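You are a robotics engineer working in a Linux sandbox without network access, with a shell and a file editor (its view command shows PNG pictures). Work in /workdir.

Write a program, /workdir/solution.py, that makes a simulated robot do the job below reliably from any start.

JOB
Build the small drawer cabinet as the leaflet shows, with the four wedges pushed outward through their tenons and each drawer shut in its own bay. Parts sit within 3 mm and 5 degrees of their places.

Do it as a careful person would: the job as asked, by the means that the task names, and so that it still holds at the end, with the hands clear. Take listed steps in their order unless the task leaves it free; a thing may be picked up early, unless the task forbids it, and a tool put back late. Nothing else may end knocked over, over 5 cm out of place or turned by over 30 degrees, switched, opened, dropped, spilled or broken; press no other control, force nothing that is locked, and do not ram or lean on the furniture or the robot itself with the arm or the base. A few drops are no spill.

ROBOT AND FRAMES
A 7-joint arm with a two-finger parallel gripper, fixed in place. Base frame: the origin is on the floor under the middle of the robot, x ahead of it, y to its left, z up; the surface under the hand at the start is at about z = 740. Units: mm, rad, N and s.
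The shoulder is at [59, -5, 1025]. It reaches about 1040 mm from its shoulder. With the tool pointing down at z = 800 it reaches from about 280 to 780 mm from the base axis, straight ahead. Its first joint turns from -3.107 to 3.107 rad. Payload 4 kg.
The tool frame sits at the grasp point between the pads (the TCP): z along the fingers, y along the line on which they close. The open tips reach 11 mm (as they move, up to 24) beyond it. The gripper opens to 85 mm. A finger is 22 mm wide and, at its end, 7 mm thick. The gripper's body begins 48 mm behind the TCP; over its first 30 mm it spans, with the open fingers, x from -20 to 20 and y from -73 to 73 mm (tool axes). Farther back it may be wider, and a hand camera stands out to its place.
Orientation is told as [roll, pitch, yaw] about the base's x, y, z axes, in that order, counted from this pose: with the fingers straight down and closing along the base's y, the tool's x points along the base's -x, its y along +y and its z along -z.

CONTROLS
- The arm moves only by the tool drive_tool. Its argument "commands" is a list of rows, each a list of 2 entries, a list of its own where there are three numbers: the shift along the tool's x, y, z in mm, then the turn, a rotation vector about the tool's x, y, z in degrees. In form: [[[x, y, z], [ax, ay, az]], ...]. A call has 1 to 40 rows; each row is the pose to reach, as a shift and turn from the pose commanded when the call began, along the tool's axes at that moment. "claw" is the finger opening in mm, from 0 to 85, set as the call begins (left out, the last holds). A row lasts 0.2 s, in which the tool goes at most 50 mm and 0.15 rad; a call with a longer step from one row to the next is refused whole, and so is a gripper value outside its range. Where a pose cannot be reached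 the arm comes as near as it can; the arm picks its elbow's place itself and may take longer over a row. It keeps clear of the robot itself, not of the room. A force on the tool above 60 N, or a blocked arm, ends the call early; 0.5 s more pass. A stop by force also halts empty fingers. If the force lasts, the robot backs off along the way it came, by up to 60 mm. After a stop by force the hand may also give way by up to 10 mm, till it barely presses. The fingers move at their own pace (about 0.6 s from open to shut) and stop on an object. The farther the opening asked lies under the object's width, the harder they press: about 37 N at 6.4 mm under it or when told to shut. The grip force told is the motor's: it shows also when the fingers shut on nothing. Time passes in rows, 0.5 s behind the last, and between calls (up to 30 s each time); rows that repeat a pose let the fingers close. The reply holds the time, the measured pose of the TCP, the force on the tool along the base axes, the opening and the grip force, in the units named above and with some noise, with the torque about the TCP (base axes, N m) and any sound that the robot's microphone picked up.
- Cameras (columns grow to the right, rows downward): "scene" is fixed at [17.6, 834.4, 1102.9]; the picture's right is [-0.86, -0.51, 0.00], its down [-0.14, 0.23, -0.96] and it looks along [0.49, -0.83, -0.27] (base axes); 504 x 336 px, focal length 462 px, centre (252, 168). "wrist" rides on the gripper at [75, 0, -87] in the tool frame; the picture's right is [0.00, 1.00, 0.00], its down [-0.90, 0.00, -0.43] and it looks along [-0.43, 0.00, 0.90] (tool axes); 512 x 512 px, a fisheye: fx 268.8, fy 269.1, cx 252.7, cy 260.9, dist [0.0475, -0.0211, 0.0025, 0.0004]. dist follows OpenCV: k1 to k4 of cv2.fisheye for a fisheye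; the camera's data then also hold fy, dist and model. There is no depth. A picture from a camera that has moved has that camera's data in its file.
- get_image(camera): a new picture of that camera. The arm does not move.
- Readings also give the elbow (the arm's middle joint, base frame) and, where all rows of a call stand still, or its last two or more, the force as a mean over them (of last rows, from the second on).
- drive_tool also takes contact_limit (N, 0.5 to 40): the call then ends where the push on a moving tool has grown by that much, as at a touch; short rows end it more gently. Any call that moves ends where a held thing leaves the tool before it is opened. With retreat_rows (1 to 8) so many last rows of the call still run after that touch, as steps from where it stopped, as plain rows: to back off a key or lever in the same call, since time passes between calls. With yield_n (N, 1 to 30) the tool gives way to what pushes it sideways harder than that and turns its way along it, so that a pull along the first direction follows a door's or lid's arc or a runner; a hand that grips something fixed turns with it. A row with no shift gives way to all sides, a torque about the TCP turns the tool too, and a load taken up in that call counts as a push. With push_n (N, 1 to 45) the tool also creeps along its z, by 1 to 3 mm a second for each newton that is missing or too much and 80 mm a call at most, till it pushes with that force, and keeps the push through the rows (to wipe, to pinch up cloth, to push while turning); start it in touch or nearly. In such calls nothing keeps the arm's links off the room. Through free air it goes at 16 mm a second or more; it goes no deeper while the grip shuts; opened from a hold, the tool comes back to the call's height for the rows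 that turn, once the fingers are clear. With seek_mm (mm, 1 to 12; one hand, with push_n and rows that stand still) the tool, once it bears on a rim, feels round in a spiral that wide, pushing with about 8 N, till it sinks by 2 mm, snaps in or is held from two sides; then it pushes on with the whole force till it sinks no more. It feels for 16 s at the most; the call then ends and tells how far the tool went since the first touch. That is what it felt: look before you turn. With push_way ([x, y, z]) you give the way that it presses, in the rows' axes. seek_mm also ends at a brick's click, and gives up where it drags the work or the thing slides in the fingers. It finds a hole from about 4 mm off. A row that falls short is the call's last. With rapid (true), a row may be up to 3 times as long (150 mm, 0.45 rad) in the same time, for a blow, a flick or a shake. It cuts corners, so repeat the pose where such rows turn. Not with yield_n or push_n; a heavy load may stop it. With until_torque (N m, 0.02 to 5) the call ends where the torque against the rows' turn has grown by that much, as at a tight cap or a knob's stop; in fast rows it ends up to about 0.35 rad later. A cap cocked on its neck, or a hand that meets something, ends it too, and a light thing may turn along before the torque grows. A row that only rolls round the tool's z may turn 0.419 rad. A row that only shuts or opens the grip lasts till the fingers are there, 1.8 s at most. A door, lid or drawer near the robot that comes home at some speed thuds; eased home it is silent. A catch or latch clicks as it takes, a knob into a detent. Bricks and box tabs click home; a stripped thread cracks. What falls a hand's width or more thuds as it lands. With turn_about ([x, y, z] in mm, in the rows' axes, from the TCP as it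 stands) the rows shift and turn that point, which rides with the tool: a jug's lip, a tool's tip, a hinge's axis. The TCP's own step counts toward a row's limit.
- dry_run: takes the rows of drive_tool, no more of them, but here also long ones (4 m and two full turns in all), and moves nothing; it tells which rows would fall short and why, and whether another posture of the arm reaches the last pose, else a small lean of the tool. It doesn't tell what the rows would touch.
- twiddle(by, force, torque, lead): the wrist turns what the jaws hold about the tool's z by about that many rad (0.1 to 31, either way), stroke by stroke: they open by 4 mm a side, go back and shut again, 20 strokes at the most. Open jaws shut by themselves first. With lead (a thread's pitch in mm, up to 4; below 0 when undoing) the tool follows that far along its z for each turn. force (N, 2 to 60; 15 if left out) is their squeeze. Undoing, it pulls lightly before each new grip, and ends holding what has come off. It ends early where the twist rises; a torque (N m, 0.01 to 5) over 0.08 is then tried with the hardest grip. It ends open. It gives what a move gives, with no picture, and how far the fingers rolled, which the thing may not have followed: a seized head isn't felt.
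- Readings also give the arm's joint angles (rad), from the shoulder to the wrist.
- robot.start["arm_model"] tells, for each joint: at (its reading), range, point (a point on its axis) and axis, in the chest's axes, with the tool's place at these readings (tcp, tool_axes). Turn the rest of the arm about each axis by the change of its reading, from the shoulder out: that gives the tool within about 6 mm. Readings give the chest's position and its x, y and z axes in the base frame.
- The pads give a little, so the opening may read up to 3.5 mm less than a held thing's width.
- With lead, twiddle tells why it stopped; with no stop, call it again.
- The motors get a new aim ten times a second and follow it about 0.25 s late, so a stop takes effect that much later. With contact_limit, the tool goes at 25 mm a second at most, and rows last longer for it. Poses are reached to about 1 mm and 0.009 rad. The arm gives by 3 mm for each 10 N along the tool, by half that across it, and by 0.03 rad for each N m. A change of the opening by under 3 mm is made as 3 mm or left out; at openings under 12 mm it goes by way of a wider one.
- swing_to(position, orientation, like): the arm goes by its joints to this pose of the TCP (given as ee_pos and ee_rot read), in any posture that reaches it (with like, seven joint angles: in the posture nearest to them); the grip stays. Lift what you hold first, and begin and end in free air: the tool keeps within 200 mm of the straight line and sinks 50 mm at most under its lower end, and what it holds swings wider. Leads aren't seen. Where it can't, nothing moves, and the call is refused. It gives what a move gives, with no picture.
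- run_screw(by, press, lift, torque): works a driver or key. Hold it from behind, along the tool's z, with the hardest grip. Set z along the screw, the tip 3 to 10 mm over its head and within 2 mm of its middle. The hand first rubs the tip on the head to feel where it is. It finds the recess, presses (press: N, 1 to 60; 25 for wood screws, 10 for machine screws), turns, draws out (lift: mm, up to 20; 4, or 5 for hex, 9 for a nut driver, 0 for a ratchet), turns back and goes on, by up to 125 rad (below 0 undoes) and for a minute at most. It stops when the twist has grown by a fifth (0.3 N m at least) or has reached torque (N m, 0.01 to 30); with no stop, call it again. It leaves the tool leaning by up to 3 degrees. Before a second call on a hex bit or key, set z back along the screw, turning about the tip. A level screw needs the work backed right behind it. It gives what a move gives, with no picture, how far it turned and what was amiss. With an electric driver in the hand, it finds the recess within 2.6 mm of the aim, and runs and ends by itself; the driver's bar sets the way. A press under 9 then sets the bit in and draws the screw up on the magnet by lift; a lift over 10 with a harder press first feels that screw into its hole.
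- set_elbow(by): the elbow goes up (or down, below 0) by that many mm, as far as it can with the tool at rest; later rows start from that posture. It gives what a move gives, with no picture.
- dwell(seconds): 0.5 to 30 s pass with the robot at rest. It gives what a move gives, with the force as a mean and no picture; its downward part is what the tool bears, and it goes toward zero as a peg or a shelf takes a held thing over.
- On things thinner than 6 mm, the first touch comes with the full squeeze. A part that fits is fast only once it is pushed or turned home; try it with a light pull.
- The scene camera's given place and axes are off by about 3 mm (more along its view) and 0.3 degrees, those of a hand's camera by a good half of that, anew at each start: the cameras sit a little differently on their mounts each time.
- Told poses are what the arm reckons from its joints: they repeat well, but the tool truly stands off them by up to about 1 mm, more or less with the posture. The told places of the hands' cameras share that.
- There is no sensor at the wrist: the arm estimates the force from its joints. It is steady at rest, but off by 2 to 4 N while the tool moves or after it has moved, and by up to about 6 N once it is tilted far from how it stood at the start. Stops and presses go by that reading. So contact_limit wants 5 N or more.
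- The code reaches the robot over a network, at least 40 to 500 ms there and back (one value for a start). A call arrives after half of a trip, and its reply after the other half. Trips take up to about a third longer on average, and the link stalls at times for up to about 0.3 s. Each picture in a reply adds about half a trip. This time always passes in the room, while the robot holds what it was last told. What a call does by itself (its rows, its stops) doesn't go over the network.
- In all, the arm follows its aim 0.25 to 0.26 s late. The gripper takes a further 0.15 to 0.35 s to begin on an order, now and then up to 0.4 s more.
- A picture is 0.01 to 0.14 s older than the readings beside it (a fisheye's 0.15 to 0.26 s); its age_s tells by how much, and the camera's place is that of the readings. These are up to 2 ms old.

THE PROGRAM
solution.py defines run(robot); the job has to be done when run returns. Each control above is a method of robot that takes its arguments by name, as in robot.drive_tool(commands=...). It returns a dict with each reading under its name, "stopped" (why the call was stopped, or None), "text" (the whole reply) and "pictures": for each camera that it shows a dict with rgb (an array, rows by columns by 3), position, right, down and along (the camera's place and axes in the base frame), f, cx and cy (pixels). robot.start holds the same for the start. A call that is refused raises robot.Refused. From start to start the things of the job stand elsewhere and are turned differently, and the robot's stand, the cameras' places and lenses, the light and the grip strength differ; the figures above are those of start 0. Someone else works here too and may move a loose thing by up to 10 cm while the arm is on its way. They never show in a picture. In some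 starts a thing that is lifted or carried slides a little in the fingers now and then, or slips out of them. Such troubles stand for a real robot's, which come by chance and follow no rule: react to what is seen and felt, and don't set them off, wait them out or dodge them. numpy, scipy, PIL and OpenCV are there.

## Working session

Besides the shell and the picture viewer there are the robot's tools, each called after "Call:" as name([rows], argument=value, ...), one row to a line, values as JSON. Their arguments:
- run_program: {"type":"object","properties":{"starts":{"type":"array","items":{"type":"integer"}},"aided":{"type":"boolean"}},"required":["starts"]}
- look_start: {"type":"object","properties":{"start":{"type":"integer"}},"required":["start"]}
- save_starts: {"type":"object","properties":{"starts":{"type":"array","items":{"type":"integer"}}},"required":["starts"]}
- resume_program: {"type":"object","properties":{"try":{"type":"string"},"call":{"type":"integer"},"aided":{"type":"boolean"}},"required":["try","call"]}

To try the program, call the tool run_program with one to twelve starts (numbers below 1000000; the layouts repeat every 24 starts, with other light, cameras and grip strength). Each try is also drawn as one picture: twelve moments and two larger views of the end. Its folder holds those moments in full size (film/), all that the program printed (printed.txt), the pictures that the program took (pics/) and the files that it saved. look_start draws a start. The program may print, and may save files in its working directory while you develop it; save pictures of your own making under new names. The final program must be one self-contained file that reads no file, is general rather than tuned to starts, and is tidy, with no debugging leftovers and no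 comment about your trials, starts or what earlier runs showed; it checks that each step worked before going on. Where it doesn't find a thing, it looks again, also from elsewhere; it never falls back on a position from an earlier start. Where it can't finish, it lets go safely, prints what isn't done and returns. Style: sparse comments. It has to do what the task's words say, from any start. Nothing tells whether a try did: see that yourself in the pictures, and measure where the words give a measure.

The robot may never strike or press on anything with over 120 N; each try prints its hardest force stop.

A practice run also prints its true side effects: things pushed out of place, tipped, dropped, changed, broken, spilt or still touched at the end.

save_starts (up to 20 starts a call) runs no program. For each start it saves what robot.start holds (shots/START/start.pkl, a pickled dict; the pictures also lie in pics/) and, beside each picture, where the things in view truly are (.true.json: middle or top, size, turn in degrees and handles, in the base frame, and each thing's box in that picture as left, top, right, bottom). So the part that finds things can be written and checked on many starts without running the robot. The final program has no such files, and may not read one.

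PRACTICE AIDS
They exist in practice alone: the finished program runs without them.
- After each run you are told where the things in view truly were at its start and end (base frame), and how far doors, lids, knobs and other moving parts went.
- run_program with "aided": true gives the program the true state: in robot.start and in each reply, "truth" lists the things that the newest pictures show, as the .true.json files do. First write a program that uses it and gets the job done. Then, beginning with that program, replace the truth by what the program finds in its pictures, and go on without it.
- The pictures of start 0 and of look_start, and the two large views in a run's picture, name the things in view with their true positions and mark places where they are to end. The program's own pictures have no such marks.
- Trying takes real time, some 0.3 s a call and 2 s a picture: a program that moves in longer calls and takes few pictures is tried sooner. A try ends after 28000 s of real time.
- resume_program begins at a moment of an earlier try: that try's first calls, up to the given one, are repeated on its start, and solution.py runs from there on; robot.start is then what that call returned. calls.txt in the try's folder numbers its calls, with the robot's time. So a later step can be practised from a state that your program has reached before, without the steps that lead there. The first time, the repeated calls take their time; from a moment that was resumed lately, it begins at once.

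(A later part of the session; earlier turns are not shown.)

```bash
cd /workdir && ls && wc -l src/* && cat src/a_geom.py
```

```text
base0.py
base1.py
build.py
debug.py
dev.py
ed.py
ev.py
leaf.py
lib0.py
mk.sh
mont.py
nt.sh
pics
r
rs.sh
runs
shots
solution.py
src
start0
tab.py
tmp
  328 src/a_geom.py
  217 src/b_see.py
  131 src/c_find.py
  232 src/d_arm.py
  252 src/e_plan.py
  271 src/f_hand.py
  177 src/g_job.py
 1608 total
"""Builds the small drawer cabinet: plinth, sides, back, dividers, shelves, top, wedges, drawers."""
import copy
import functools
import itertools
from collections import namedtuple

import cv2
import numpy as np
from scipy.spatial.transform import Rotation

TABLE = 740.0
X, Y, Z = np.eye(3)
DOWN = np.diag([1.0, -1.0, -1.0])
READ_ZERO = np.diag([-1.0, 1.0, -1.0])
UPPER_ARM, FOREARM = 420.8, 314.4


# ---------------------------------------------------------------- geometry

def spin(vector):
    return Rotation.from_rotvec(vector).as_matrix()


def frame(pos=(0, 0, 0), yaw=0.0, rot=None):
    T = np.eye(4)
    T[:3, :3] = spin(Z * np.radians(yaw)) if rot is None else rot
    T[:3, 3] = pos
    return T


def inv(T):
    return frame(-T[:3, :3].T @ T[:3, 3], rot=T[:3, :3].T)


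def apply(T, points):
    return np.asarray(points, float) @ T[:3, :3].T + T[:3, 3]


def shifted(T, shift):
    return frame(T[:3, 3] + shift, rot=T[:3, :3])


def nudged(T, step, pivot=(0, 0, 0)):
    """T moved by a shift and a rotation vector along its own axes, about a point of its own."""
    R = spin(step[3:6])
    return T @ frame(np.add(step[:3], pivot) - R @ pivot, rot=R)


def yaw_of(T):
    return np.degrees(np.arctan2(T[1, 0], T[0, 0]))


def lean_of(T):
    return np.degrees(np.arccos(np.clip(T[2, 2], -1, 1)))


def apart(A, B, point=(0, 0, 0)):
    turn = Rotation.from_matrix(A[:3, :3].T @ B[:3, :3]).magnitude()
    return np.linalg.norm(apply(A, point) - apply(B, point)), np.degrees(turn)


def unit(v):
    return v / (np.linalg.norm(v, axis=-1, keepdims=True) + 1e-12)


def wrap(a):
    return (a + np.pi) % (2 * np.pi) - np.pi


def grid(*axes):
    return np.stack(np.meshgrid(*axes, indexing='ij'), -1).reshape(-1, len(axes)).astype(float)


def span(lo, hi, step):
    return np.linspace(lo, hi, int(np.ceil((hi - lo) / step - 1e-6)) + 1)


class Boxes:
    """Oriented boxes, each given as (frame, (x0, x1, y0, y1, z0, z1))."""

    def __init__(self, items):
        limits = np.array([b for _, b in items], float).reshape(-1, 3, 2)
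        frames = np.array([T for T, _ in items]).reshape(-1, 4, 4)
        self.axes = frames[:, :3, :3]
        self.half = (limits[:, :, 1] - limits[:, :, 0]) / 2
        self.mid = np.einsum('nij,nj->ni', self.axes, limits.mean(2)) + frames[:, :3, 3]

    def local(self, points, pick=slice(None)):
        return (points[None] - self.mid[pick, None]) @ self.axes[pick]

    def distance(self, points, pick=slice(None)):
        q = np.abs(self.local(points, pick)) - self.half[pick, None]
        return np.sqrt((np.maximum(q, 0) ** 2).sum(-1)) + np.minimum(q.max(-1), 0)

    def clearance(self, balls, enough=30.0):
        """The smallest gap to balls given as rows of x, y, z, radius."""
        best = enough
        for chunk in np.array_split(balls, max(1, len(balls) // 300)):
            mid = chunk[:, :3].mean(0)
            reach = (np.linalg.norm(chunk[:, :3] - mid, axis=1) + chunk[:, 3]).max()
            pick = self.distance(mid[None])[:, 0] < reach + best
            if pick.any():
                best = min(best, (self.distance(chunk[:, :3], pick) - chunk[:, 3]).min())
        return best

    def hide(self, eye, points, grow=-0.25):
        """Which points can't be seen from the eye."""
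        if not len(self.mid) or not len(points):
            return np.zeros(len(points), bool)
        origin = self.local(eye[None])
        way = self.local(points) - origin + 1e-9
        half = self.half[:, None] + grow
        a, b = (-half - origin) / way, (half - origin) / way
        enter, leave = np.minimum(a, b).max(-1), np.maximum(a, b).min(-1)
        return ((enter < leave) & (enter < 1) & (leave > 0)).any(0)


# ---------------------------------------------------------------- the gripper

def finger_joints(gap):
    """In the tool's y, z: the pivots and ends of one finger's links, and how far its tip reaches."""
    a = np.arcsin((gap / 2 - 5.5) / 57)
    pivot, crank = np.array([12.7, -77.5]), np.array([30.6, -84.0])
    knuckle = pivot + 57 * np.array([np.sin(a), np.cos(a)])
    outer = crank + 32.5 * np.array([np.cos(0.5 - a), np.sin(0.5 - a)])
    return pivot, knuckle, knuckle + (19.5, -5), outer, crank, knuckle[1] + 45


def tip_reach(gap):
    return finger_joints(gap)[-1]


def finger_links(gap):
    """Bars of one finger: two ends in y, z, half the thickness and half the width."""
    pivot, knuckle, heel, outer, crank, tip = finger_joints(gap)
    face = gap / 2
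    return [((face + 3.25, tip - 3.25), (face + 3.25, tip - 34), 3.25, 11),
            ((face + 9.5, tip - 10), (face + 9.5, tip - 42), 3.5, 7.5),
            (knuckle, pivot, 6.5, 19), (knuckle, heel, 6.5, 14), (heel, outer, 7, 14), (outer, crank, 8, 8)]


def gripper_boxes(tool, gap):
    boxes = [(tool, (-20, 20, -22, 22, -85, -50)), (tool, (-20, 20, -40, 40, -110, -74))]
    for (a, b, r, width), side in itertools.product(finger_links(min(gap, 85)), (-1, 1)):
        y, z = np.subtract(b, a) * (side, 1)
        bar = frame((0, side * a[0], a[1]), rot=spin(X * np.arctan2(z, y)))
        boxes.append((tool @ bar, (-width, width, -r, np.hypot(y, z) + r, -r, r)))
    return boxes


@functools.lru_cache(None)
def gripper_balls(gap):
    balls = []
    for a, b, r, width in finger_links(gap):
        steps = span(0, 1, 1.7 * r / np.linalg.norm(np.subtract(b, a)))
        for t, x in grid(steps, span(r - width, width - r, 1.9 * r)):
            y, z = np.add(a, t * np.subtract(b, a))
            balls += [(x, y, z, r), (x, -y, z, r)]
    balls += [(x, y, -62, 11) for x in (-8, 8) for y in (-12, 0, 12)]
    balls += [(0, y, -85, 20) for y in (-23, 0, 23)]
    balls += [(26 * np.cos(a), 26 * np.sin(a), -115, 14) for a in np.arange(10) * np.pi / 5]
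    balls += [(0, 0, -z, 42) for z in range(140, 330, 25)]
    balls += [(-45, y, -z, 12) for y in (-9, 9) for z in (94, 107, 120)]
    balls += [(x, y, z, 10) for x, z in ((74, -102), (87, -97), (80, -114), (93, -109)) for y in (-6, 6)]
    balls += [(55, 0, -120, 11)] + [(x, y, -150, 21) for x in (52, 80) for y in (-27, 0, 27)]
    return np.array(balls, float)


# ---------------------------------------------------------------- the parts

class Shape:
    """Solid boxes and sampled edges. A pale edge is brighter on its face's side."""

    def __init__(self, *boxes, step=4.0):
        self.boxes, self.step, self.samples = list(boxes), step, np.zeros((0, 13))
        self.limits = np.array(boxes, float).reshape(-1, 3, 2)
        self.lo, self.hi = self.limits[:, :, 0].min(0), self.limits[:, :, 1].max(0)
        self.middle = (self.lo + self.hi) / 2

    def edge(self, a, b, normal, pale=False):
        """Seen from outside, the face lies to the left of the way from a to b."""
        a, b = np.array(a, float), np.array(b, float)
        length = np.linalg.norm(b - a)
        count = max(2, round(length / self.step))
        along = unit(b - a)
        rest = np.r_[along, np.cross(along, normal), normal, pale]
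        ends = min(1.5, length / 4) / length
        rows = [np.r_[a + t * (b - a), rest] for t in np.linspace(ends, 1 - ends, count)]
        self.samples = np.vstack([self.samples, rows])

    def face(self, points, normal, pale=False, hole=False, skip=()):
        points = np.array(points, float)
        following = np.roll(points, -1, 0)
        forward = (np.cross(points, following).sum(0) @ normal > 0) != hole
        for k, (a, b) in enumerate(zip(points, following)):
            if k not in skip:
                self.edge(*((a, b) if forward else (b, a)), normal, pale)

    def flat(self, x0, x1, y0, y1, z, **how):
        self.face([(x0, y0, z), (x1, y0, z), (x1, y1, z), (x0, y1, z)], Z, **how)

    def prism(self, profile, x0, x1, skip=()):
        """A profile in y, z, given anticlockwise, drawn out along x."""
        for x, normal in ((x0, -X), (x1, X)):
            self.face([(x, *p) for p in profile], normal, skip=skip)
        for k, (a, b) in enumerate(zip(profile, profile[1:] + profile[:1])):
            if k not in skip:
                normal = unit(np.array([0.0, b[1] - a[1], a[0] - b[0]]))
                self.face([(x0, *a), (x1, *a), (x1, *b), (x0, *b)], normal)

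    def block(self, x0, x1, y0, y1, z0, z1, skip=()):
        self.prism([(y0, z0), (y1, z0), (y1, z1), (y0, z1)], x0, x1, skip)

    @functools.lru_cache(None)
    def balls(self):
        balls = []
        for limits in self.limits:
            r = min(6.0, np.ptp(limits, axis=1).min() / 2)
            centres = grid(*[span(lo + r, hi - r, 16) for lo, hi in limits])
            balls.append(np.c_[centres, np.full(len(centres), r)])
        return np.vstack(balls)


def joined(pieces):
    """One shape from pieces given as (shape, frame), turned by right angles only."""
    s = Shape(*[np.sort(apply(T, np.reshape(box, (3, 2)).T), 0).T.ravel() for shape, T in pieces for box in shape.boxes])
    for shape, T in pieces:
        rows = shape.samples.copy()
        rows[:, :12] = (rows[:, :12].reshape(-1, 3) @ T[:3, :3].T).reshape(-1, 12)
        rows[:, :3] += T[:3, 3]
        s.samples = np.vstack([s.samples, rows])
    return s


def plinth_shape():
    s = Shape((-125, 125, -55, 55, 0, 24))
    s.flat(-125, 125, -55, 55, 24, pale=True)
    for k in (-1, 1):
        s.flat(105 * k - 6.4, 105 * k + 6.4, -25.4, 25.4, 24, pale=True, hole=True)
        s.flat(34.5 * k - 4.9, 34.5 * k + 4.9, -38.9, 33.9, 24, pale=True, hole=True)
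    return s


def side_shape(inward):
    """The origin lies between the shoulders; the grooved face looks along inward times x."""
    s = Shape((-6, 6, -45, 45, 0, 151.2), (-6, 6, -25, 25, -14, 0),
              (-6, 6, -33, -7, 151.2, 186), (-6, 6, 7, 33, 151.2, 186), step=5)
    half = [(25, -12), (25, 0), (45, 0), (45, 151.2), (33, 151.2), (33, 184), (7, 184), (7, 151.2)]
    s.prism(half + [(-y, z) for y, z in half[::-1]], -6, 6, skip=(5, 9, 15))
    for x, y in grid((-6, 6), (-20, 20)):
        s.face([(x, y - 5.4, 162.2), (x, y + 5.4, 162.2), (x, y + 5.4, 176), (x, y - 5.4, 176)], X * x / 6, hole=True)
    for y0, y1, z0, z1 in ((-45, 33.6, 41.6, 51.4), (-45, 33.6, 96.6, 106.4), (33.6, 40.4, 0, 151.2)):
        corners = [(6 * inward, y, z) for y, z in ((y0, z0), (y1, z0), (y1, z1), (y0, z1))]
        s.face(corners, X * inward, hole=True, skip=(1, 3) if z0 else (0, 2))
    return s


def back_shape():
    s = Shape((-103.5, 103.5, -3, 3, 0, 151), step=6)
    s.block(-103.5, 103.5, -3, 3, 0.7, 150.6)
    return s


def divider_shape():
    s = Shape((-4.5, 4.5, -36, 36, 0, 49), step=3)
    s.block(-4.5, 4.5, -36, 36, 0.7, 48.3)
    return s


def shelf_shape():
    s = Shape((-103.5, 103.5, -39, 39, 0, 9), (-96, 96, -39, -33, 9, 23))
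    for k in (-1, 1):
        corners = [(k * x, y, 9) for x, y in ((4.9, -33), (4.9, 33), (103.5, 33), (103.5, -39))]
        s.face(corners, Z, pale=True, skip=(1, 3))
        s.face([(k * x, y, 7.5) for x, y in ((7, 39), (100, 39), (100, 0))], Z, pale=True, skip=(1, 2))
    s.flat(-96, 96, -39, -33, 23)
    s.face([(-96, -39, 9), (96, -39, 9), (96, -39, 23), (-96, -39, 23)], -Y, skip=(0, 2))
    s.face([(-96, -33, 9), (96, -33, 9), (96, -33, 23), (-96, -33, 23)], Y, skip=(2,))
    s.edge((-103.5, -39, 0), (103.5, -39, 0), -Y)
    return s


def top_shape():
    s = Shape((-125, 125, -55, 55, 0, 12), (-33, 33, -6, 6, 12, 44), (-22, 22, -6, 6, 44, 58))
    s.flat(-125, 125, -55, 55, 12, pale=True)
    for x, y in grid((-105, 105), (-20, 20)):
        s.flat(x - 6.4, x + 6.4, y - 13.4, y + 13.4, 12, pale=True, hole=True)
    return s


def wedge_shape():
    """The tip points along y."""
    s = Shape((-5, 5, -24, -8, 0, 14), (-5, 5, -8, 8, 0, 11.7), (-5, 5, 8, 24, 0, 8.5), step=2.5)
    s.face([(-5, 20, 9.6), (-5, -24, 16), (5, -24, 16), (5, 20, 9.6)], unit(np.array([0, 7, 48])), skip=(3,))
    s.face([(-5, -24, 0), (5, -24, 0), (5, -24, 16), (-5, -24, 16)], -Y, skip=(2,))
    s.edge((4, 24, 9), (-4, 24, 9), Z)
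    s.edge((4, 23, 0.7), (-4, 23, 0.7), Y)
    for k in (-1, 1):
        s.face([(5 * k, y, z) for y, z in ((-24, 0), (20, 0), (20, 9.6), (-24, 16))], X * k, skip=(1, 2))
    return s


def drawer_shape():
    s = Shape((-29, -25, -39, 38, 0, 40), (25, 29, -39, 38, 0, 40), (-29, 29, -39, -33, 0, 40),
              (-28, 28, 35, 39, 0, 39), (-29, 29, -39, 38, 0, 4), (-6, 6, -55, -39, 11, 23), step=3)
    s.face([(-29, 35, 40), (-29, -39, 40), (29, -39, 40), (29, 35, 40)], Z, skip=(3,))
    s.flat(-25, 25, -33, 35, 40, hole=True)
    s.edge((27, 39, 38.6), (-27, 39, 38.6), Z)
    for k in (-1, 1):
        s.face([(29 * k, y, z) for y, z in ((-39, 0), (37, 0), (37, 40), (-39, 40))], X * k, skip=(2,))
    s.face([(x, -39, z) for x, z in ((-29, 0), (29, 0), (29, 40), (-29, 40))], -Y, skip=(2,))
    return s


def stand_shape(length, width):
    s = Shape((-length / 2, length / 2, -width / 2, width / 2, 0, 24), step=6)
    s.flat(-length / 2, length / 2, -width / 2, width / 2, 24)
    return s


DRAWERS = ('blue drawer', 'red drawer', 'yellow drawer')
SHAPES = {'plinth': plinth_shape(), 'left side': side_shape(1), 'right side': side_shape(-1), 'back': back_shape(),
          'divider': divider_shape(), 'shelf': shelf_shape(), 'top': top_shape(), 'wedge': wedge_shape(),
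          'rack': stand_shape(280, 104), 'holder': stand_shape(140, 40), **dict.fromkeys(DRAWERS, drawer_shape())}
STANDS = [('rack', frame()), ('holder', frame((295, 73, 0)))]
RACKED = [('left side', frame((-117, 0, 24))), ('right side', frame((-67, 0, 24))), ('back', frame((295, 73, 6))),
          *[('divider', frame((x, 0, 10))) for x in (-15, 29, 73, 117)]]
SHAPES['kit'] = joined([(SHAPES[kind], T) for kind, T in STANDS + RACKED])
```

```bash
cd /workdir && cat src/b_see.py
```

```text
# ---------------------------------------------------------------- pictures

HAND_EYE = frame((75, 0, -86.9), rot=spin(-Y * np.arctan2(0.43, 0.9)) @ spin(Z * np.pi / 2))


def camera_pose(picture):
    axes = np.array([picture[k] for k in ('right', 'down', 'along')], float).T
    return frame(picture['position'], rot=Rotation.from_matrix(axes).as_matrix())


class View:
    """A picture of the hand camera. mount corrects the camera's told place."""

    def __init__(self, picture, hand_eye, gap, mount):
        self.lens = picture['f'], picture['fy'], picture['cx'], picture['cy'], np.asarray(picture['dist'])
        self.told = camera_pose(picture)
        self.tool, self.gap, self.mount = self.told @ inv(hand_eye), gap, mount
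        self.rgb = np.asarray(picture['rgb'], np.float32)
        r, g, b = cv2.split(cv2.GaussianBlur(self.rgb, (0, 0), 0.6))
        self.tones = cv2.merge([(r + g + b) / 3, r - g, (r + g) / 2 - b])
        r, g, b = (np.log(cv2.GaussianBlur(c, (0, 0), 0.6) + 4) for c in (r, g, b))
        self.hues = cv2.merge([g, r - g, g - b])
        self.disc = np.zeros(self.rgb.shape[:2], np.uint8)
        cv2.circle(self.disc, (round(self.lens[2]), round(self.lens[3])), 289, 1, -1)
        self.disc[:6], self.disc[-6:], self.disc[:, :6], self.disc[:, -6:] = 0, 0, 0, 0
        hand = np.array([apply(T, grid(*np.reshape(box, (3, 2)))) for T, box in gripper_boxes(self.tool, gap)])
        self.open = self.disc & cv2.erode(self.paint(np.ones_like(self.disc), hand), np.ones((7, 7), np.uint8))

    @property
    def camera(self):
        return self.told @ self.mount

    @property
    def eye(self):
        return self.camera[:3, 3]

    def project(self, points):
        fx, fy, cx, cy, k = self.lens
        c = apply(inv(self.camera), points)
        r = np.hypot(c[..., 0], c[..., 1]) + 1e-9
        t = np.minimum(np.arctan2(r, c[..., 2]), 1.5)
        t2 = t * t
        scale = t * (1 + t2 * (k[0] + t2 * (k[1] + t2 * (k[2] + t2 * k[3])))) / r
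        return np.stack([cx + fx * scale * c[..., 0], cy + fy * scale * c[..., 1]], -1)

    def paint(self, mask, solids):
        """Clears the mask where the solids show, each given by eight corners."""
        solids = solids[(apply(inv(self.camera), solids)[..., 2] > 0).any(1)]
        for uv in self.project((solids[:, :, None] + solids[:, None]).reshape(-1, 64, 3) / 2):
            cv2.fillConvexPoly(mask, cv2.convexHull(uv.round().astype(np.int32)), 0)
        return mask

    def of_hand(self):
        """The same picture with the gripper not masked out, for what is held in front of it."""
        view = copy.copy(self)
        view.open = self.disc
        return view

    def beside(self, boxes):
        """The pixels that show none of the boxes."""
        solids = []
        for T, box in boxes:
            cuts = [span(lo - 1.5, hi + 1.5, 80) for lo, hi in np.reshape(box, (3, 2))]
            solids += [apply(T, grid(*piece)) for piece in itertools.product(*[zip(c, c[1:]) for c in cuts])]
        return self.paint(self.open.copy(), np.reshape(solids, (-1, 8, 3)))

    def sample(self, image, uv, smooth=True):
        flat = np.asarray(uv, np.float32).reshape(-1, 2)
        padded = np.vstack([flat, np.zeros((-len(flat) % 512, 2), np.float32)]).reshape(-1, 512, 2)
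        out = cv2.remap(image, padded, None, cv2.INTER_LINEAR if smooth else cv2.INTER_NEAREST)
        return out.reshape(-1, *image.shape[2:])[:len(flat)].reshape(*uv.shape[:-1], *image.shape[2:])

    def sees(self, points, solids):
        seen = self.sample(self.open, self.project(points), False) > 0
        seen[seen] = ~solids.hide(self.eye, points[seen])
        return seen


class Edges:
    """The edge strength across each visible edge sample of a shape, within reach pixels."""
    STEP = 0.5

    def __init__(self, view, shape, T, others, reach):
        self.view, s = view, shape.samples
        points = apply(T, s[:, :3])
        along, out, normal = (s[:, k:k + 3] @ T[:3, :3].T for k in (3, 6, 9))
        facing = (unit(view.eye - points) * normal).sum(1) > 0.06
        solids = Boxes([(T, b) for b in shape.boxes] + others)
        self.index = np.flatnonzero(facing)
        if len(self.index):
            self.index = self.index[view.sees(points[facing] + 0.1 * normal[facing], solids)]
        self.count = len(self.index)
        if not self.count:
            return
        self.points, along, out = points[self.index], along[self.index], out[self.index]
        self.uv = view.project(self.points)
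        lens = np.stack([view.project(self.points + 0.1 * e) - self.uv for e in np.eye(3)], -1) * 10
        tangent = unit(np.einsum('nij,nj->ni', lens, along))
        across = tangent[:, ::-1] * (1, -1)
        across *= np.sign(np.einsum('ni,nij,nj->n', across, lens, out))[:, None]
        self.across, self.pull = across, np.einsum('ni,nij->nj', across, lens)
        self.offsets = np.arange(-reach, reach + 0.01, self.STEP)
        wide = np.arange(-reach - 0.5, reach + 0.51, self.STEP)
        uv = self.uv[:, None] + wide[:, None] * across[:, None]
        tones = sum(view.sample(view.tones, uv + k * tangent[:, None]) for k in (-1.3, 0, 1.3)) / 3
        fall = tones[:, :-2] - tones[:, 2:]
        pale = s[self.index, 12:13] > 0
        strength = np.where(pale, fall[..., 0] + 0.5 * fall[..., 2],
                            np.sqrt((fall ** 2) @ (1.0, 2.0, 1.5)))
        self.strength = np.maximum(strength, 0) * view.sample(view.open, uv[:, 1:-1], False)
        self.level = 1.5 + 0.04 * tones[:, 1:-1, 0]

    def peaks(self):
        """For each offset: how much it counts as an edge, and the exact offset of that edge."""
        g = self.strength
        left, right = np.roll(g, 1, 1), np.roll(g, -1, 1)
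        peak = (g >= left) & (g > right)
        peak[:, [0, -1]] = False
        exact = self.offsets + self.STEP * np.clip((right - left) / (2 * (2 * g - left - right) + 1e-6), -1, 1)
        nearby = cv2.dilate(g.astype(np.float32), np.ones((1, 11), np.uint8))
        return peak * g ** 2 / (g ** 2 + self.level ** 2) * g / (nearby + 1e-6), exact

    def match(self, width):
        """The offset to the likeliest edge of each sample, and its weight."""
        worth, exact = self.peaks()
        worth = worth * np.exp(-0.5 * (exact / width) ** 2)
        best, rows = worth.argmax(1), np.arange(self.count)
        return exact[rows, best], worth[rows, best]

    def jacobian(self, T, pivot):
        arm = self.points - apply(T, pivot)
        return np.hstack([self.pull @ T[:3, :3], np.cross(arm, self.pull) @ T[:3, :3]])


def spread(x=0.0, y=0.0, z=0.0, rx=0.0, ry=0.0, rz=0.0):
    """How far a pose may be off along and about its own axes, in mm and degrees."""
    return np.r_[x, y, z, np.radians([rx, ry, rz])]


def edges_in(views, shape, T, others, reach):
    return [e for e in (Edges(v, shape, T, others, reach) for v in views) if e.count]


def search(views, shape, T, limits, others, pivot):
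    """The best poses on a grid over the three loosest ways to move."""
    size = np.r_[1, 1, 1, np.full(3, np.linalg.norm(shape.hi - shape.lo) / 2)]
    loose = np.argsort(-limits * size)[:3]
    found = edges_in(views, shape, T, others, 2)
    if not found:
        return []
    J = np.vstack([e.jacobian(T, pivot) for e in found])[:, loose]
    pixels = np.percentile(np.abs(J), 90, axis=0) * limits[loose]
    steps = grid(*[np.linspace(-1, 1, 2 * int(np.clip(np.ceil(p / 1.5), 1, 9)) + 1) for p in pixels])
    steps *= limits[loose]
    reach = int(np.clip(pixels.sum(), 4, 40))
    worth = np.vstack([e.peaks()[0] for e in edges_in(views, shape, T, others, reach)]).astype(np.float32)
    blur = max(2.0, pixels.max() / 5)
    worth = np.minimum(cv2.GaussianBlur(worth, (0, 1), blur) * blur * 2.5, 1)
    rows = np.arange(0, len(J), max(1, len(J) // 250))
    at = np.clip(np.rint((steps @ J[rows].T + reach) / Edges.STEP).astype(int), 0, worth.shape[1] - 1)
    score, poses = worth[rows, at].mean(1), []
    for _ in range(2):
        best = steps[score.argmax()]
        step = np.zeros(6)
        step[loose] = best
        poses.append(nudged(T, step, pivot))
        score[np.sqrt((((steps - best) @ J[rows].T) ** 2).mean(1)) < 3] = -1
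    return poses


class Fit:
    """A shape's pose, refined until its edges lie on those in the pictures."""

    def __init__(self, views, shape, T, limits, others=(), pivot=None, coarse=True):
        self.views, self.shape, self.others, self.limits = views, shape, list(others), limits
        self.pivot = shape.middle if pivot is None else np.array(pivot, float)
        self.prior = T
        starts = [T] + (search(views, shape, T, limits, self.others, self.pivot) if coarse else [])
        self.score, self.count, self.T, self.doubt = max((self.refine(s) for s in starts), key=lambda r: r[0])

    def refine(self, T):
        free = self.limits > 0
        stiff = 4 / self.limits[free] ** 2
        for width in (2.5, 1.8, 1.2, 0.9, 0.7):
            found = edges_in(self.views, self.shape, T, self.others, 6 if width > 1.5 else 4)
            if sum(e.count for e in found) < 8:
                return 0.0, 0, T, self.limits
            J = np.vstack([e.jacobian(T, self.pivot) for e in found])[:, free]
            offset, worth = np.hstack([e.match(width) for e in found])
            back = inv(T) @ self.prior
            home = np.r_[apply(back, self.pivot) - self.pivot, Rotation.from_matrix(back[:3, :3]).as_rotvec()]
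            normal = J.T @ (J * worth[:, None]) + np.diag(stiff)
            step = np.zeros(6)
            step[free] = np.linalg.solve(normal, J.T @ (offset * worth) + stiff * home[free])
            T = nudged(T, step, self.pivot)
        doubt = np.zeros(6)
        doubt[free] = np.sqrt(np.diag(np.linalg.inv(normal)))
        return worth.mean(), len(worth), T, doubt


def calibrate(views, shape, T, others):
    """Corrects the camera's mount, which the views share, from a flat part seen from several sides."""
    mount, total = views[0].mount, np.zeros(10)
    stiff = 1 / np.r_[50, 50, 0.7, 1, 2, 2, 3, 0.004, 0.004, 0.004] ** 2
    for width in (7, 5, 4, 3, 2, 1.5, 1, 1, 0.8):
        found = edges_in(views, shape, T, others, 12 if width > 2 else 5)
        J = np.vstack([np.hstack([e.jacobian(T, shape.middle)[:, [0, 1, 2, 5]],
                                  -e.jacobian(e.view.camera, (0, 0, 0))]) for e in found])
        offset, worth = np.hstack([e.match(width) for e in found])
        weight = worth * 0.2
        step = np.linalg.solve(J.T @ (J * weight[:, None]) + np.diag(stiff), J.T @ (offset * weight) - stiff * total)
        total += step
        T = nudged(T, np.r_[step[:3], 0, 0, step[3]], shape.middle)
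        mount[:] = nudged(mount, step[4:])
    return T, min(e.match(1.0)[1].mean() for e in found)
```

```bash
cd /workdir && cat src/c_find.py
```

```text
# ---------------------------------------------------------------- finding things

def table_hue(views):
    """The commonest colour where the table should be."""
    points = grid(span(-900, 900, 15), span(-900, 900, 15), [TABLE])
    points = points[np.abs(np.hypot(points[:, 0], points[:, 1]) - 680) < 220]
    hues = []
    for view in views:
        uv = view.project(points[np.linalg.norm(points - view.eye, axis=1) < 650])
        hues += list(view.sample(view.hues, uv)[view.sample(view.open, uv, False) > 0])
    hues = np.array(hues)
    tried = hues[::len(hues) // 150]
    alike = np.exp(-0.5 * (((tried[:, None] - hues) / (0.15, 0.03, 0.03)) ** 2).sum(-1))
    weight = alike[alike.sum(1).argmax()]
    return weight @ hues / weight.sum()


def likeness(colour, hues):
    """From -1 to 1, for hues taken against the table's: brightness, red over green, green over blue."""
    light, red, yellow = np.moveaxis(hues, -1, 0)
    tests = {'pale': [(yellow - 0.075) / 0.03, (light + yellow - 0.15) / 0.2, (0.21 - red) / 0.04],
             'brown': [(red - 0.14) / 0.04, (0.45 - red) / 0.08, (0.45 - yellow) / 0.1],
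             'dark': [(red - 0.09) / 0.05, (0.5 - red) / 0.08, (0.25 - yellow) / 0.05, (0.3 - light) / 0.1],
             'blue': [(-red - 0.04) / 0.05, (-yellow - 0.15) / 0.08],
             'red': [(red - 0.37) / 0.06, (0.35 - yellow) / 0.1],
             'yellow': [(yellow - 0.38) / 0.08],
             'brass': [(yellow - 0.25) / 0.15],
             'green': [(0.02 - red) / 0.08, (yellow - 0.1) / 0.05],
             'table': [(0.06 - np.abs(red)) / 0.02, (0.2 - np.abs(yellow)) / 0.02, (0.35 - light - yellow) / 0.1]}
    return np.clip(np.min(tests[colour], 0), -1, 1)


# colour, the outline's height, length and width, and the turns in which that outline looks the same
OUTLINES = {'kit': ('brown', 24, 280, 104, (0, 180)), 'plinth': ('pale', 24, 250, 110, (0, 180)),
            'top': ('pale', 12, 250, 110, (0,)), 'shelf': ('pale', 9, 207, 76, (0, 180)),
            'wedge': ('dark', 9, 12, 48, (0, 180)),
            **{name: (name.split()[0], 25, 62, 82, (0, 90, 180, 270)) for name in DRAWERS}}

# what shows a part's front: its colour, where it lies and which way it looks
MARKS = {'plinth': ('green', grid(span(-110, 110, 20), [-55], [11]), -Y),
         'shelf': ('brown', grid(span(-80, 80, 20), [-36], [23]), Z),
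         **dict.fromkeys(DRAWERS, ('brass', grid((-2, 2), (-51, -48), [23.5]), Z))}


class Finder:
    """Looks for things by their colours and outlines, and proves them by their edges."""

    def __init__(self, views):
        self.table, self.depth_doubt = table_hue(views), 6.0

    def colour_at(self, views, colour, points, known):
        """The likeness at the points, mostly from the nearest view; 0 where none shows them."""
        total, weights = np.zeros(len(points)), np.full(len(points), 1e-4)
        for view in views:
            distance = np.linalg.norm(points - view.eye, axis=1)
            near = np.flatnonzero(distance < 760)
            if len(near):
                uv = view.project(points[near])
                weight = (400 / distance[near]) ** 6 * view.sample(view.beside(known), uv, False)
                total[near] += weight * likeness(colour, view.sample(view.hues, uv) - self.table)
                weights[near] += weight
        return total / weights

    def outlines(self, views, kind, area, known, count):
        colour, height, length, width, _ = OUTLINES[kind]
        T, (x0, x1, y0, y1) = area
        cell = float(np.clip(min(length, width) / 20, 2, 5))
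        xs, ys = np.arange(x0, x1, cell), np.arange(y0, y1, cell)
        image = self.colour_at(views, colour, apply(T, grid(xs, ys, [height])), known)
        image = np.maximum(image, 0).reshape(len(xs), len(ys)).astype(np.float32)
        reach = int(np.hypot(length, width) / 2 / cell) + 5
        offsets = grid(*[np.arange(-reach, reach + 1) * cell] * 2, [0])
        yaws, scores = np.arange(0, 180, 10 if length < 100 else 5), []
        for yaw in yaws:
            outside = (np.abs(apply(frame(yaw=-yaw), offsets)[:, :2]) - (length / 2, width / 2)).max(1)
            inner, ring = outside < -1, (outside > 2) & (outside < 10)
            kernel = (inner / inner.sum() - ring / ring.sum()).reshape(2 * reach + 1, -1)
            scores.append(cv2.filter2D(image, -1, kernel.astype(np.float32), borderType=cv2.BORDER_CONSTANT))
        best, turn, found = np.max(scores, 0), np.argmax(scores, 0), []
        for _ in range(count):
            i, j = np.unravel_index(best.argmax(), best.shape)
            if best[i, j] > 0.25:
                found.append((best[i, j], T @ frame((xs[i], ys[j], 0), yaws[turn[i, j]])))
            cv2.circle(best, (int(j), int(i)), int(0.75 * min(max(length, width), 100) / cell), -1, -1)
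        return found

    def marked(self, views, kind, T, known):
        """From -1 to 1: how well the mark on the part's front agrees with this pose."""
        if kind not in MARKS:
            return 0.0
        colour, points, normal = MARKS[kind]
        points, solids, votes = apply(T, points), Boxes([(T, b) for b in SHAPES[kind].boxes] + known), []
        for view in views:
            seen = points[view.sees(points, solids) & (unit(view.eye - points) @ T[:3, :3] @ normal > 0.18)]
            if len(seen):
                votes += list(likeness(colour, view.sample(view.hues, view.project(seen)) - self.table))
        return np.sum(votes) / (len(votes) + 2)

    def prove(self, views, kind, T, known, reach=12.0):
        """The best fit near a pose, in any of the turns that its outline leaves open."""
        shape, solids = SHAPES[kind], Boxes(known)
        corners = apply(T, grid(*np.linspace(shape.lo, shape.hi, 4).T[:2], [OUTLINES[kind][1]]))
        worth = [view.sees(corners, solids).mean() ** 2 / np.linalg.norm(view.eye - T[:3, 3]) for view in views]
        best = [views[k] for k in np.argsort(worth)[::-1][:3] if worth[k] >= 0.45 * max(worth)]
        limits = spread(reach, reach, self.depth_doubt, 0, 0, 14 if OUTLINES[kind][2] < 100 else 5)
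        fits = [Fit(best, shape, T @ frame(yaw=turn), limits, known) for turn in OUTLINES[kind][4]]
        merits = [fit.score + 0.15 * self.marked(views, kind, fit.T, known) for fit in fits]
        fit = fits[np.argmax(merits)]
        fit.lead = np.diff(sorted(merits + [0]))[-1]
        return fit

    def find(self, views, kind, area, known, tries=3):
        """The proven fits in an area, the likeliest first."""
        fits = [(worth, self.prove(views, kind, T, known)) for worth, T in self.outlines(views, kind, area, known, tries)]
        note('find', kind, [(round(float(w), 2), round(float(f.score), 2), f.count) for w, f in fits])  # dbg
        least = {'kit': (0, 0.33), 'plinth': (0.5, 0.5), 'top': (0.5, 0.55)}.get(kind, (0.6, 0.42))
        fits = [(worth + fit.score, fit) for worth, fit in fits if worth > least[0] and fit.score > least[1]]
        return [fit for _, fit in sorted(fits, key=lambda pair: -pair[0])]

    def leaflet(self, views, room, known):
        """Boxes for the board that leans at the back, slice by slice from where the bare table ends."""
        xs, ys, boxes = span(320, 840, 40), span(110, 450, 5), []
        bare = self.colour_at(views, 'table', apply(room, grid(xs, ys, [0])), known).reshape(len(xs), -1)
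        for x, row in zip(xs, bare):
            covered = (np.convolve(row < -0.3, np.ones(14), 'valid') > 9) & (row[:-13] < -0.3)
            if covered.any() or np.mean(row > 0.3) < 0.5:
                y = ys[covered.argmax()] if covered.any() else max(160, ys[row > 0.3].max(initial=0))
                boxes.append((room @ frame((x, y, 0), rot=spin(-X * np.pi / 6)), (-35, 35, 0, 170, 0, 310)))
        return boxes
```

```bash
cd /workdir && cat src/d_arm.py
```

```text
# ---------------------------------------------------------------- the arm

class Trouble(Exception):
    """A step didn't work out."""


def tool_pose(x, y, z, heading, tilt):
    """The fingers close along a level line, and lean by tilt towards the heading of the camera's side."""
    c, s, ct, st = np.cos(heading), np.sin(heading), np.cos(tilt), np.sin(tilt)
    return np.array([[c * ct, s, c * st, x], [s * ct, -c, s * st, y], [st, 0, -ct, z], [0, 0, 0, 1]])


def tool_state(T):
    heading = np.arctan2(T[0, 1], -T[1, 1])
    return np.r_[T[:3, 3], heading, np.arctan2(T[0, 2] * np.cos(heading) + T[1, 2] * np.sin(heading), -T[2, 2])]


def line(A, B, step=35.0):
    """Poses from just after A up to B."""
    turn = Rotation.from_matrix(A[:3, :3].T @ B[:3, :3]).as_rotvec()
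    count = int(max(1, np.ceil(apart(A, B)[0] / step), np.ceil(np.linalg.norm(turn) / 0.13)))
    return [frame(A[:3, 3] + t * (B - A)[:3, 3], rot=A[:3, :3] @ spin(turn * t))
            for t in np.arange(1, count + 1) / count]


class Chain:
    """The joints. They follow a path as the arm does, by the least joint motion."""

    def __init__(self, start):
        model = start['arm_model']
        chest = frame(start['chest position'], rot=np.array(start['chest axes']).T)
        self.at, self.range = np.array(model['at']), np.array(model['range'])
        self.points, self.axes = apply(chest, model['point']), unit(np.array(model['axis']) @ chest[:3, :3].T)
        self.tool = chest @ frame(model['tcp'], rot=Rotation.from_matrix(np.array(model['tool_axes']).T).as_matrix())
        self.shoulder = np.r_[self.points[0, :2], self.points[1, 2]]
        self.hand = np.linalg.norm(self.points[5] - self.tool[:3, 3])
        self.range += np.outer([0.05, 0.05, 0.05, 0.03, 0.08, 0.04, 0], (1, -1))
        self.range[3, 0] = 0.22

    def forward(self, q):
        R, t, points, axes = np.eye(3), np.zeros(3), [], []
        for point, axis, turn in zip(self.points, self.axes, spin(self.axes * (q - self.at)[:, None])):
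            points.append(R @ point + t)
            axes.append(R @ axis)
            R = R @ turn
            t = points[-1] - R @ point
        return frame(t, rot=R) @ self.tool, np.array(points), np.array(axes)

    def follow(self, q, T):
        """The joints and their places at a nearby pose, or None where one comes to its end."""
        before = q
        for _ in range(6):
            now, points, axes = self.forward(q)
            error = np.r_[(T - now)[:3, 3] / 1000, Rotation.from_matrix(T[:3, :3] @ now[:3, :3].T).as_rotvec()]
            if np.abs(error).max() < 0.002:
                fine = (q >= self.range[:, 0]).all() and (q <= self.range[:, 1]).all()
                return (q, points) if fine and np.abs(q - before).max() < 0.7 else None
            J = np.hstack([np.cross(axes, now[:3, 3] - points) / 1000, axes]).T
            step = J.T @ np.linalg.solve(J @ J.T + 1e-6 * np.eye(6), error)
            if not self.range[6, 0] < q[6] + step[6] < self.range[6, 1]:
                J[:, 6] = 0
                step = J.T @ np.linalg.solve(J @ J.T + 1e-6 * np.eye(6), error)
            q = q + step
        return None

    def slack(self, T):
        """By how many mm the wrist lies within the arm's reach."""
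        wrist = T[:3, 3] - self.hand * T[:3, 2] - self.shoulder
        d = np.linalg.norm(wrist)
        if not 250 < d < 728:
            return min(d - 250, 728 - d)
        bend = np.arccos((d * d + FOREARM ** 2 - UPPER_ARM ** 2) / (2 * d * FOREARM))
        forearm = np.cos(bend) * wrist / d - np.sin(bend) * unit(Z - wrist * wrist[2] / d ** 2)
        return min(d - 250, 728 - d, 200 * (1.97 - np.arccos(np.clip(forearm @ T[:3, 2], -1, 1))))

    def polar(self, point):
        x, y = point[:2] - self.shoulder[:2]
        return np.hypot(x, y), np.arctan2(y, x)

    def place(self, radius, azimuth):
        return self.shoulder[:2] + radius * np.array([np.cos(azimuth), np.sin(azimuth)])


class Planner:
    """Finds a way for a body (balls in the tool's frame) among solids."""

    def __init__(self, chain, solids, body, step):
        self.chain, self.solids, self.body, self.step = chain, solids, body, step
        self.random = np.random.default_rng(0)

    def clearance(self, T, enough=30.0):
        return self.solids.clearance(np.c_[apply(T, self.body[:, :3]), self.body[:, 3]], enough)

    def posture(self, q, poses):
        """The joints after the poses, or None where the arm can't follow or its links come too near."""
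        for T in poses:
            found = self.chain.follow(q, T)
            if found is None:
                return None
            q, points = found
            links = np.vstack([np.linspace(points[2], points[3], 3), np.linspace(points[3], points[5], 6)[1:]])
            if self.solids.clearance(np.c_[links, np.full(len(links), 58.0)]) < 5:
                return None
        return q

    def sketch(self, a, b):
        """A random way between two states in radius, azimuth, height, heading and tilt."""
        pick, chance = self.random.uniform, lambda p: self.random.random() < p
        b = b.copy()
        if chance(0.35):
            b[3] -= 2 * np.pi * np.sign(b[3] - a[3] + 1e-9)
        height = pick(min(a[2], b[2]), max(1150, a[2], b[2]))
        rise, sink, out, back = a.copy(), b.copy(), a.copy(), b.copy()
        for lifted, via in ((rise, out), (sink, back)):
            via[2] = max(via[2], height) if chance(0.8) else height
            lifted[2] += (via[2] - lifted[2]) * self.random.choice([0, 1, pick()])
            if chance(0.5):
                via[0] = pick(340, 640)
            if chance(0.3):
                via[4] *= pick(-0.2, 0.6)
        if chance(0.5):
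            out[3], back[3] = a[3] + np.sort(pick(0, 1, 2)) * (b[3] - a[3])
        if chance(0.2):
            out[1] += pick(-0.3, 0.3)
            back[1] += pick(-0.3, 0.3)
        return np.array([a, rise, out, back, sink, b])

    def lengths(self, way):
        d = np.diff(way, axis=0)
        shift = np.sqrt(d[:, 0] ** 2 + (d[:, 1] * np.maximum(way[1:, 0], way[:-1, 0])) ** 2 + d[:, 2] ** 2)
        return np.ceil(np.maximum(shift / self.step, np.hypot(d[:, 3], d[:, 4]) / 0.13) - 1e-6).astype(int)

    def route(self, q, A, B, then=(), easy=False):
        """Poses from A to B, from where the arm can go on through the poses then."""
        a, b = (np.r_[self.chain.polar(s), s[2:]] for s in (tool_state(A), tool_state(B)))
        b[3] = a[3] + wrap(b[3] - a[3])
        ways = [np.array([a, b])] + [self.sketch(a, b) for _ in range(500)]
        ways.sort(key=lambda way: self.lengths(way).sum())
        ends = [(T[:3, 3], T[:3, :3], self.clearance(T) - 1) for T in (A, B)]
        after = [T for P, Q in zip([B, *then], then) for T in line(P, Q)]
        for margin, wrist in ((22, 1.5), (10, 2.2), (5, 3.0))[:1 if easy else 3]:
            followed = {}
            for way in ways:
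                turn = round(way[-1, 3], 2)
                if followed.get(turn, 0) >= 14:
                    continue
                states = [s for p, r, n in zip(way, way[1:], self.lengths(way)) for s in np.linspace(p, r, n + 1)[1:]]
                poses = [tool_pose(*self.chain.place(*s[:2]), *s[2:]) for s in states[:-1]]
                if self.blocked(poses, ends, margin):
                    continue
                poses = [T for P, Q in zip([A] + poses, poses + [B]) for T in line(P, Q, 48)]
                followed[turn] = followed.get(turn, 0) + 1
                last = self.posture(q, poses + after)
                if last is not None and abs(last[4]) < max(wrist, abs(q[4])):
                    return poses
        return None

    def blocked(self, poses, ends, margin):
        for k in self.random.permutation(len(poses)):
            T = poses[k]
            need = min(margin, *(gap + 0.12 * np.linalg.norm(T[:3, 3] - p) + 5 * np.abs(T[:3, :3] - R).max()
                                 for p, R, gap in ends))
            if self.chain.slack(T) < 0 or self.clearance(T, margin) < need:
                return True
        return False


class Arm:
    """The robot's controls, and the pose that it was last told to take (aim)."""

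    def __init__(self, robot):
        self.robot, self.chain, self.mount = robot, Chain(robot.start), np.eye(4)
        self.read(robot.start)
        self.aim = self.tool
        hand_eye = inv(self.tool) @ camera_pose(robot.start['pictures']['wrist'])
        self.hand_eye = HAND_EYE if np.less(apart(hand_eye, HAND_EYE), (2.5, 0.6)).all() else hand_eye

    def read(self, reply):
        self.tool = frame(reply['ee_pos'], rot=Rotation.from_euler('xyz', reply['ee_rot']).as_matrix() @ READ_ZERO)
        self.gap, self.q = reply['finger_gap'], np.array(reply['joint angles'])
        self.force, self.reply = np.array(reply['force']), reply

    def drive(self, poses, **options):
        """Goes through the poses and tells whether it got to the last."""
        for first in range(0, len(poses), 40):
            rows = [inv(self.aim) @ T for T in poses[first:first + 40]]
            commands = [[T[:3, 3].tolist(), Rotation.from_matrix(T[:3, :3]).as_rotvec(degrees=True).tolist()]
                        for T in rows]
            self.read(self.robot.drive_tool(commands=commands, **options))
            last = self.aim @ rows[-1]
            self.aim = frame(last[:3, 3], rot=Rotation.from_matrix(last[:3, :3]).as_matrix())
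            shift, turn = apart(self.aim, self.tool)
            if self.reply['stopped'] or shift > 7 or turn > 4:
                note('stop', self.reply['stopped'], 'off %.1f %.1f' % (shift, turn), self.force, self.q)  # dbg
                self.aim = self.tool
                return False
        return True

    def settle(self):
        """In free air: draws the remembered aim towards the measured pose."""
        step = inv(self.aim) @ self.tool
        self.aim = nudged(self.aim, 0.25 * np.r_[step[:3, 3], Rotation.from_matrix(step[:3, :3]).as_rotvec()])

    def glide(self, poses, **options):
        """Like drive, but it sets off and comes to rest gently."""
        def between(A, B, share):
            turn = Rotation.from_matrix(A[:3, :3].T @ B[:3, :3]).as_rotvec()
            return frame(A[:3, 3] + share * (B - A)[:3, 3], rot=A[:3, :3] @ spin(turn * share))
        poses = [between(self.aim, poses[0], 0.35)] + poses
        return self.drive(poses[:-1] + [between(*poses[-2:], 0.7)] + poses[-1:] * 2, **options)

    def move(self, T, step=30.0, **options):
        return self.glide(line(self.aim, T, step), **options)

    def claw(self, opening):
        self.drive([self.aim], claw=float(opening))

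    def swing(self, T):
        """Goes to a high pose with the elbow up."""
        azimuth = self.chain.polar(T[:3, 3])[1]
        like = [azimuth, 0.35, 0, 1.4, 0, 1.4, wrap(tool_state(T)[3] - azimuth)]
        angles = Rotation.from_matrix(T[:3, :3] @ READ_ZERO).as_euler('xyz')
        self.read(self.robot.swing_to(position=T[:3, 3].tolist(), orientation=angles.tolist(),
                                      like=list(map(float, like))))
        self.aim = T if apart(T, self.tool)[0] < 4 else self.tool

    def look(self):
        view = View(self.robot.get_image(camera='wrist')['pictures']['wrist'], self.hand_eye, self.gap, self.mount)
        self.tool = view.tool
        return view
```

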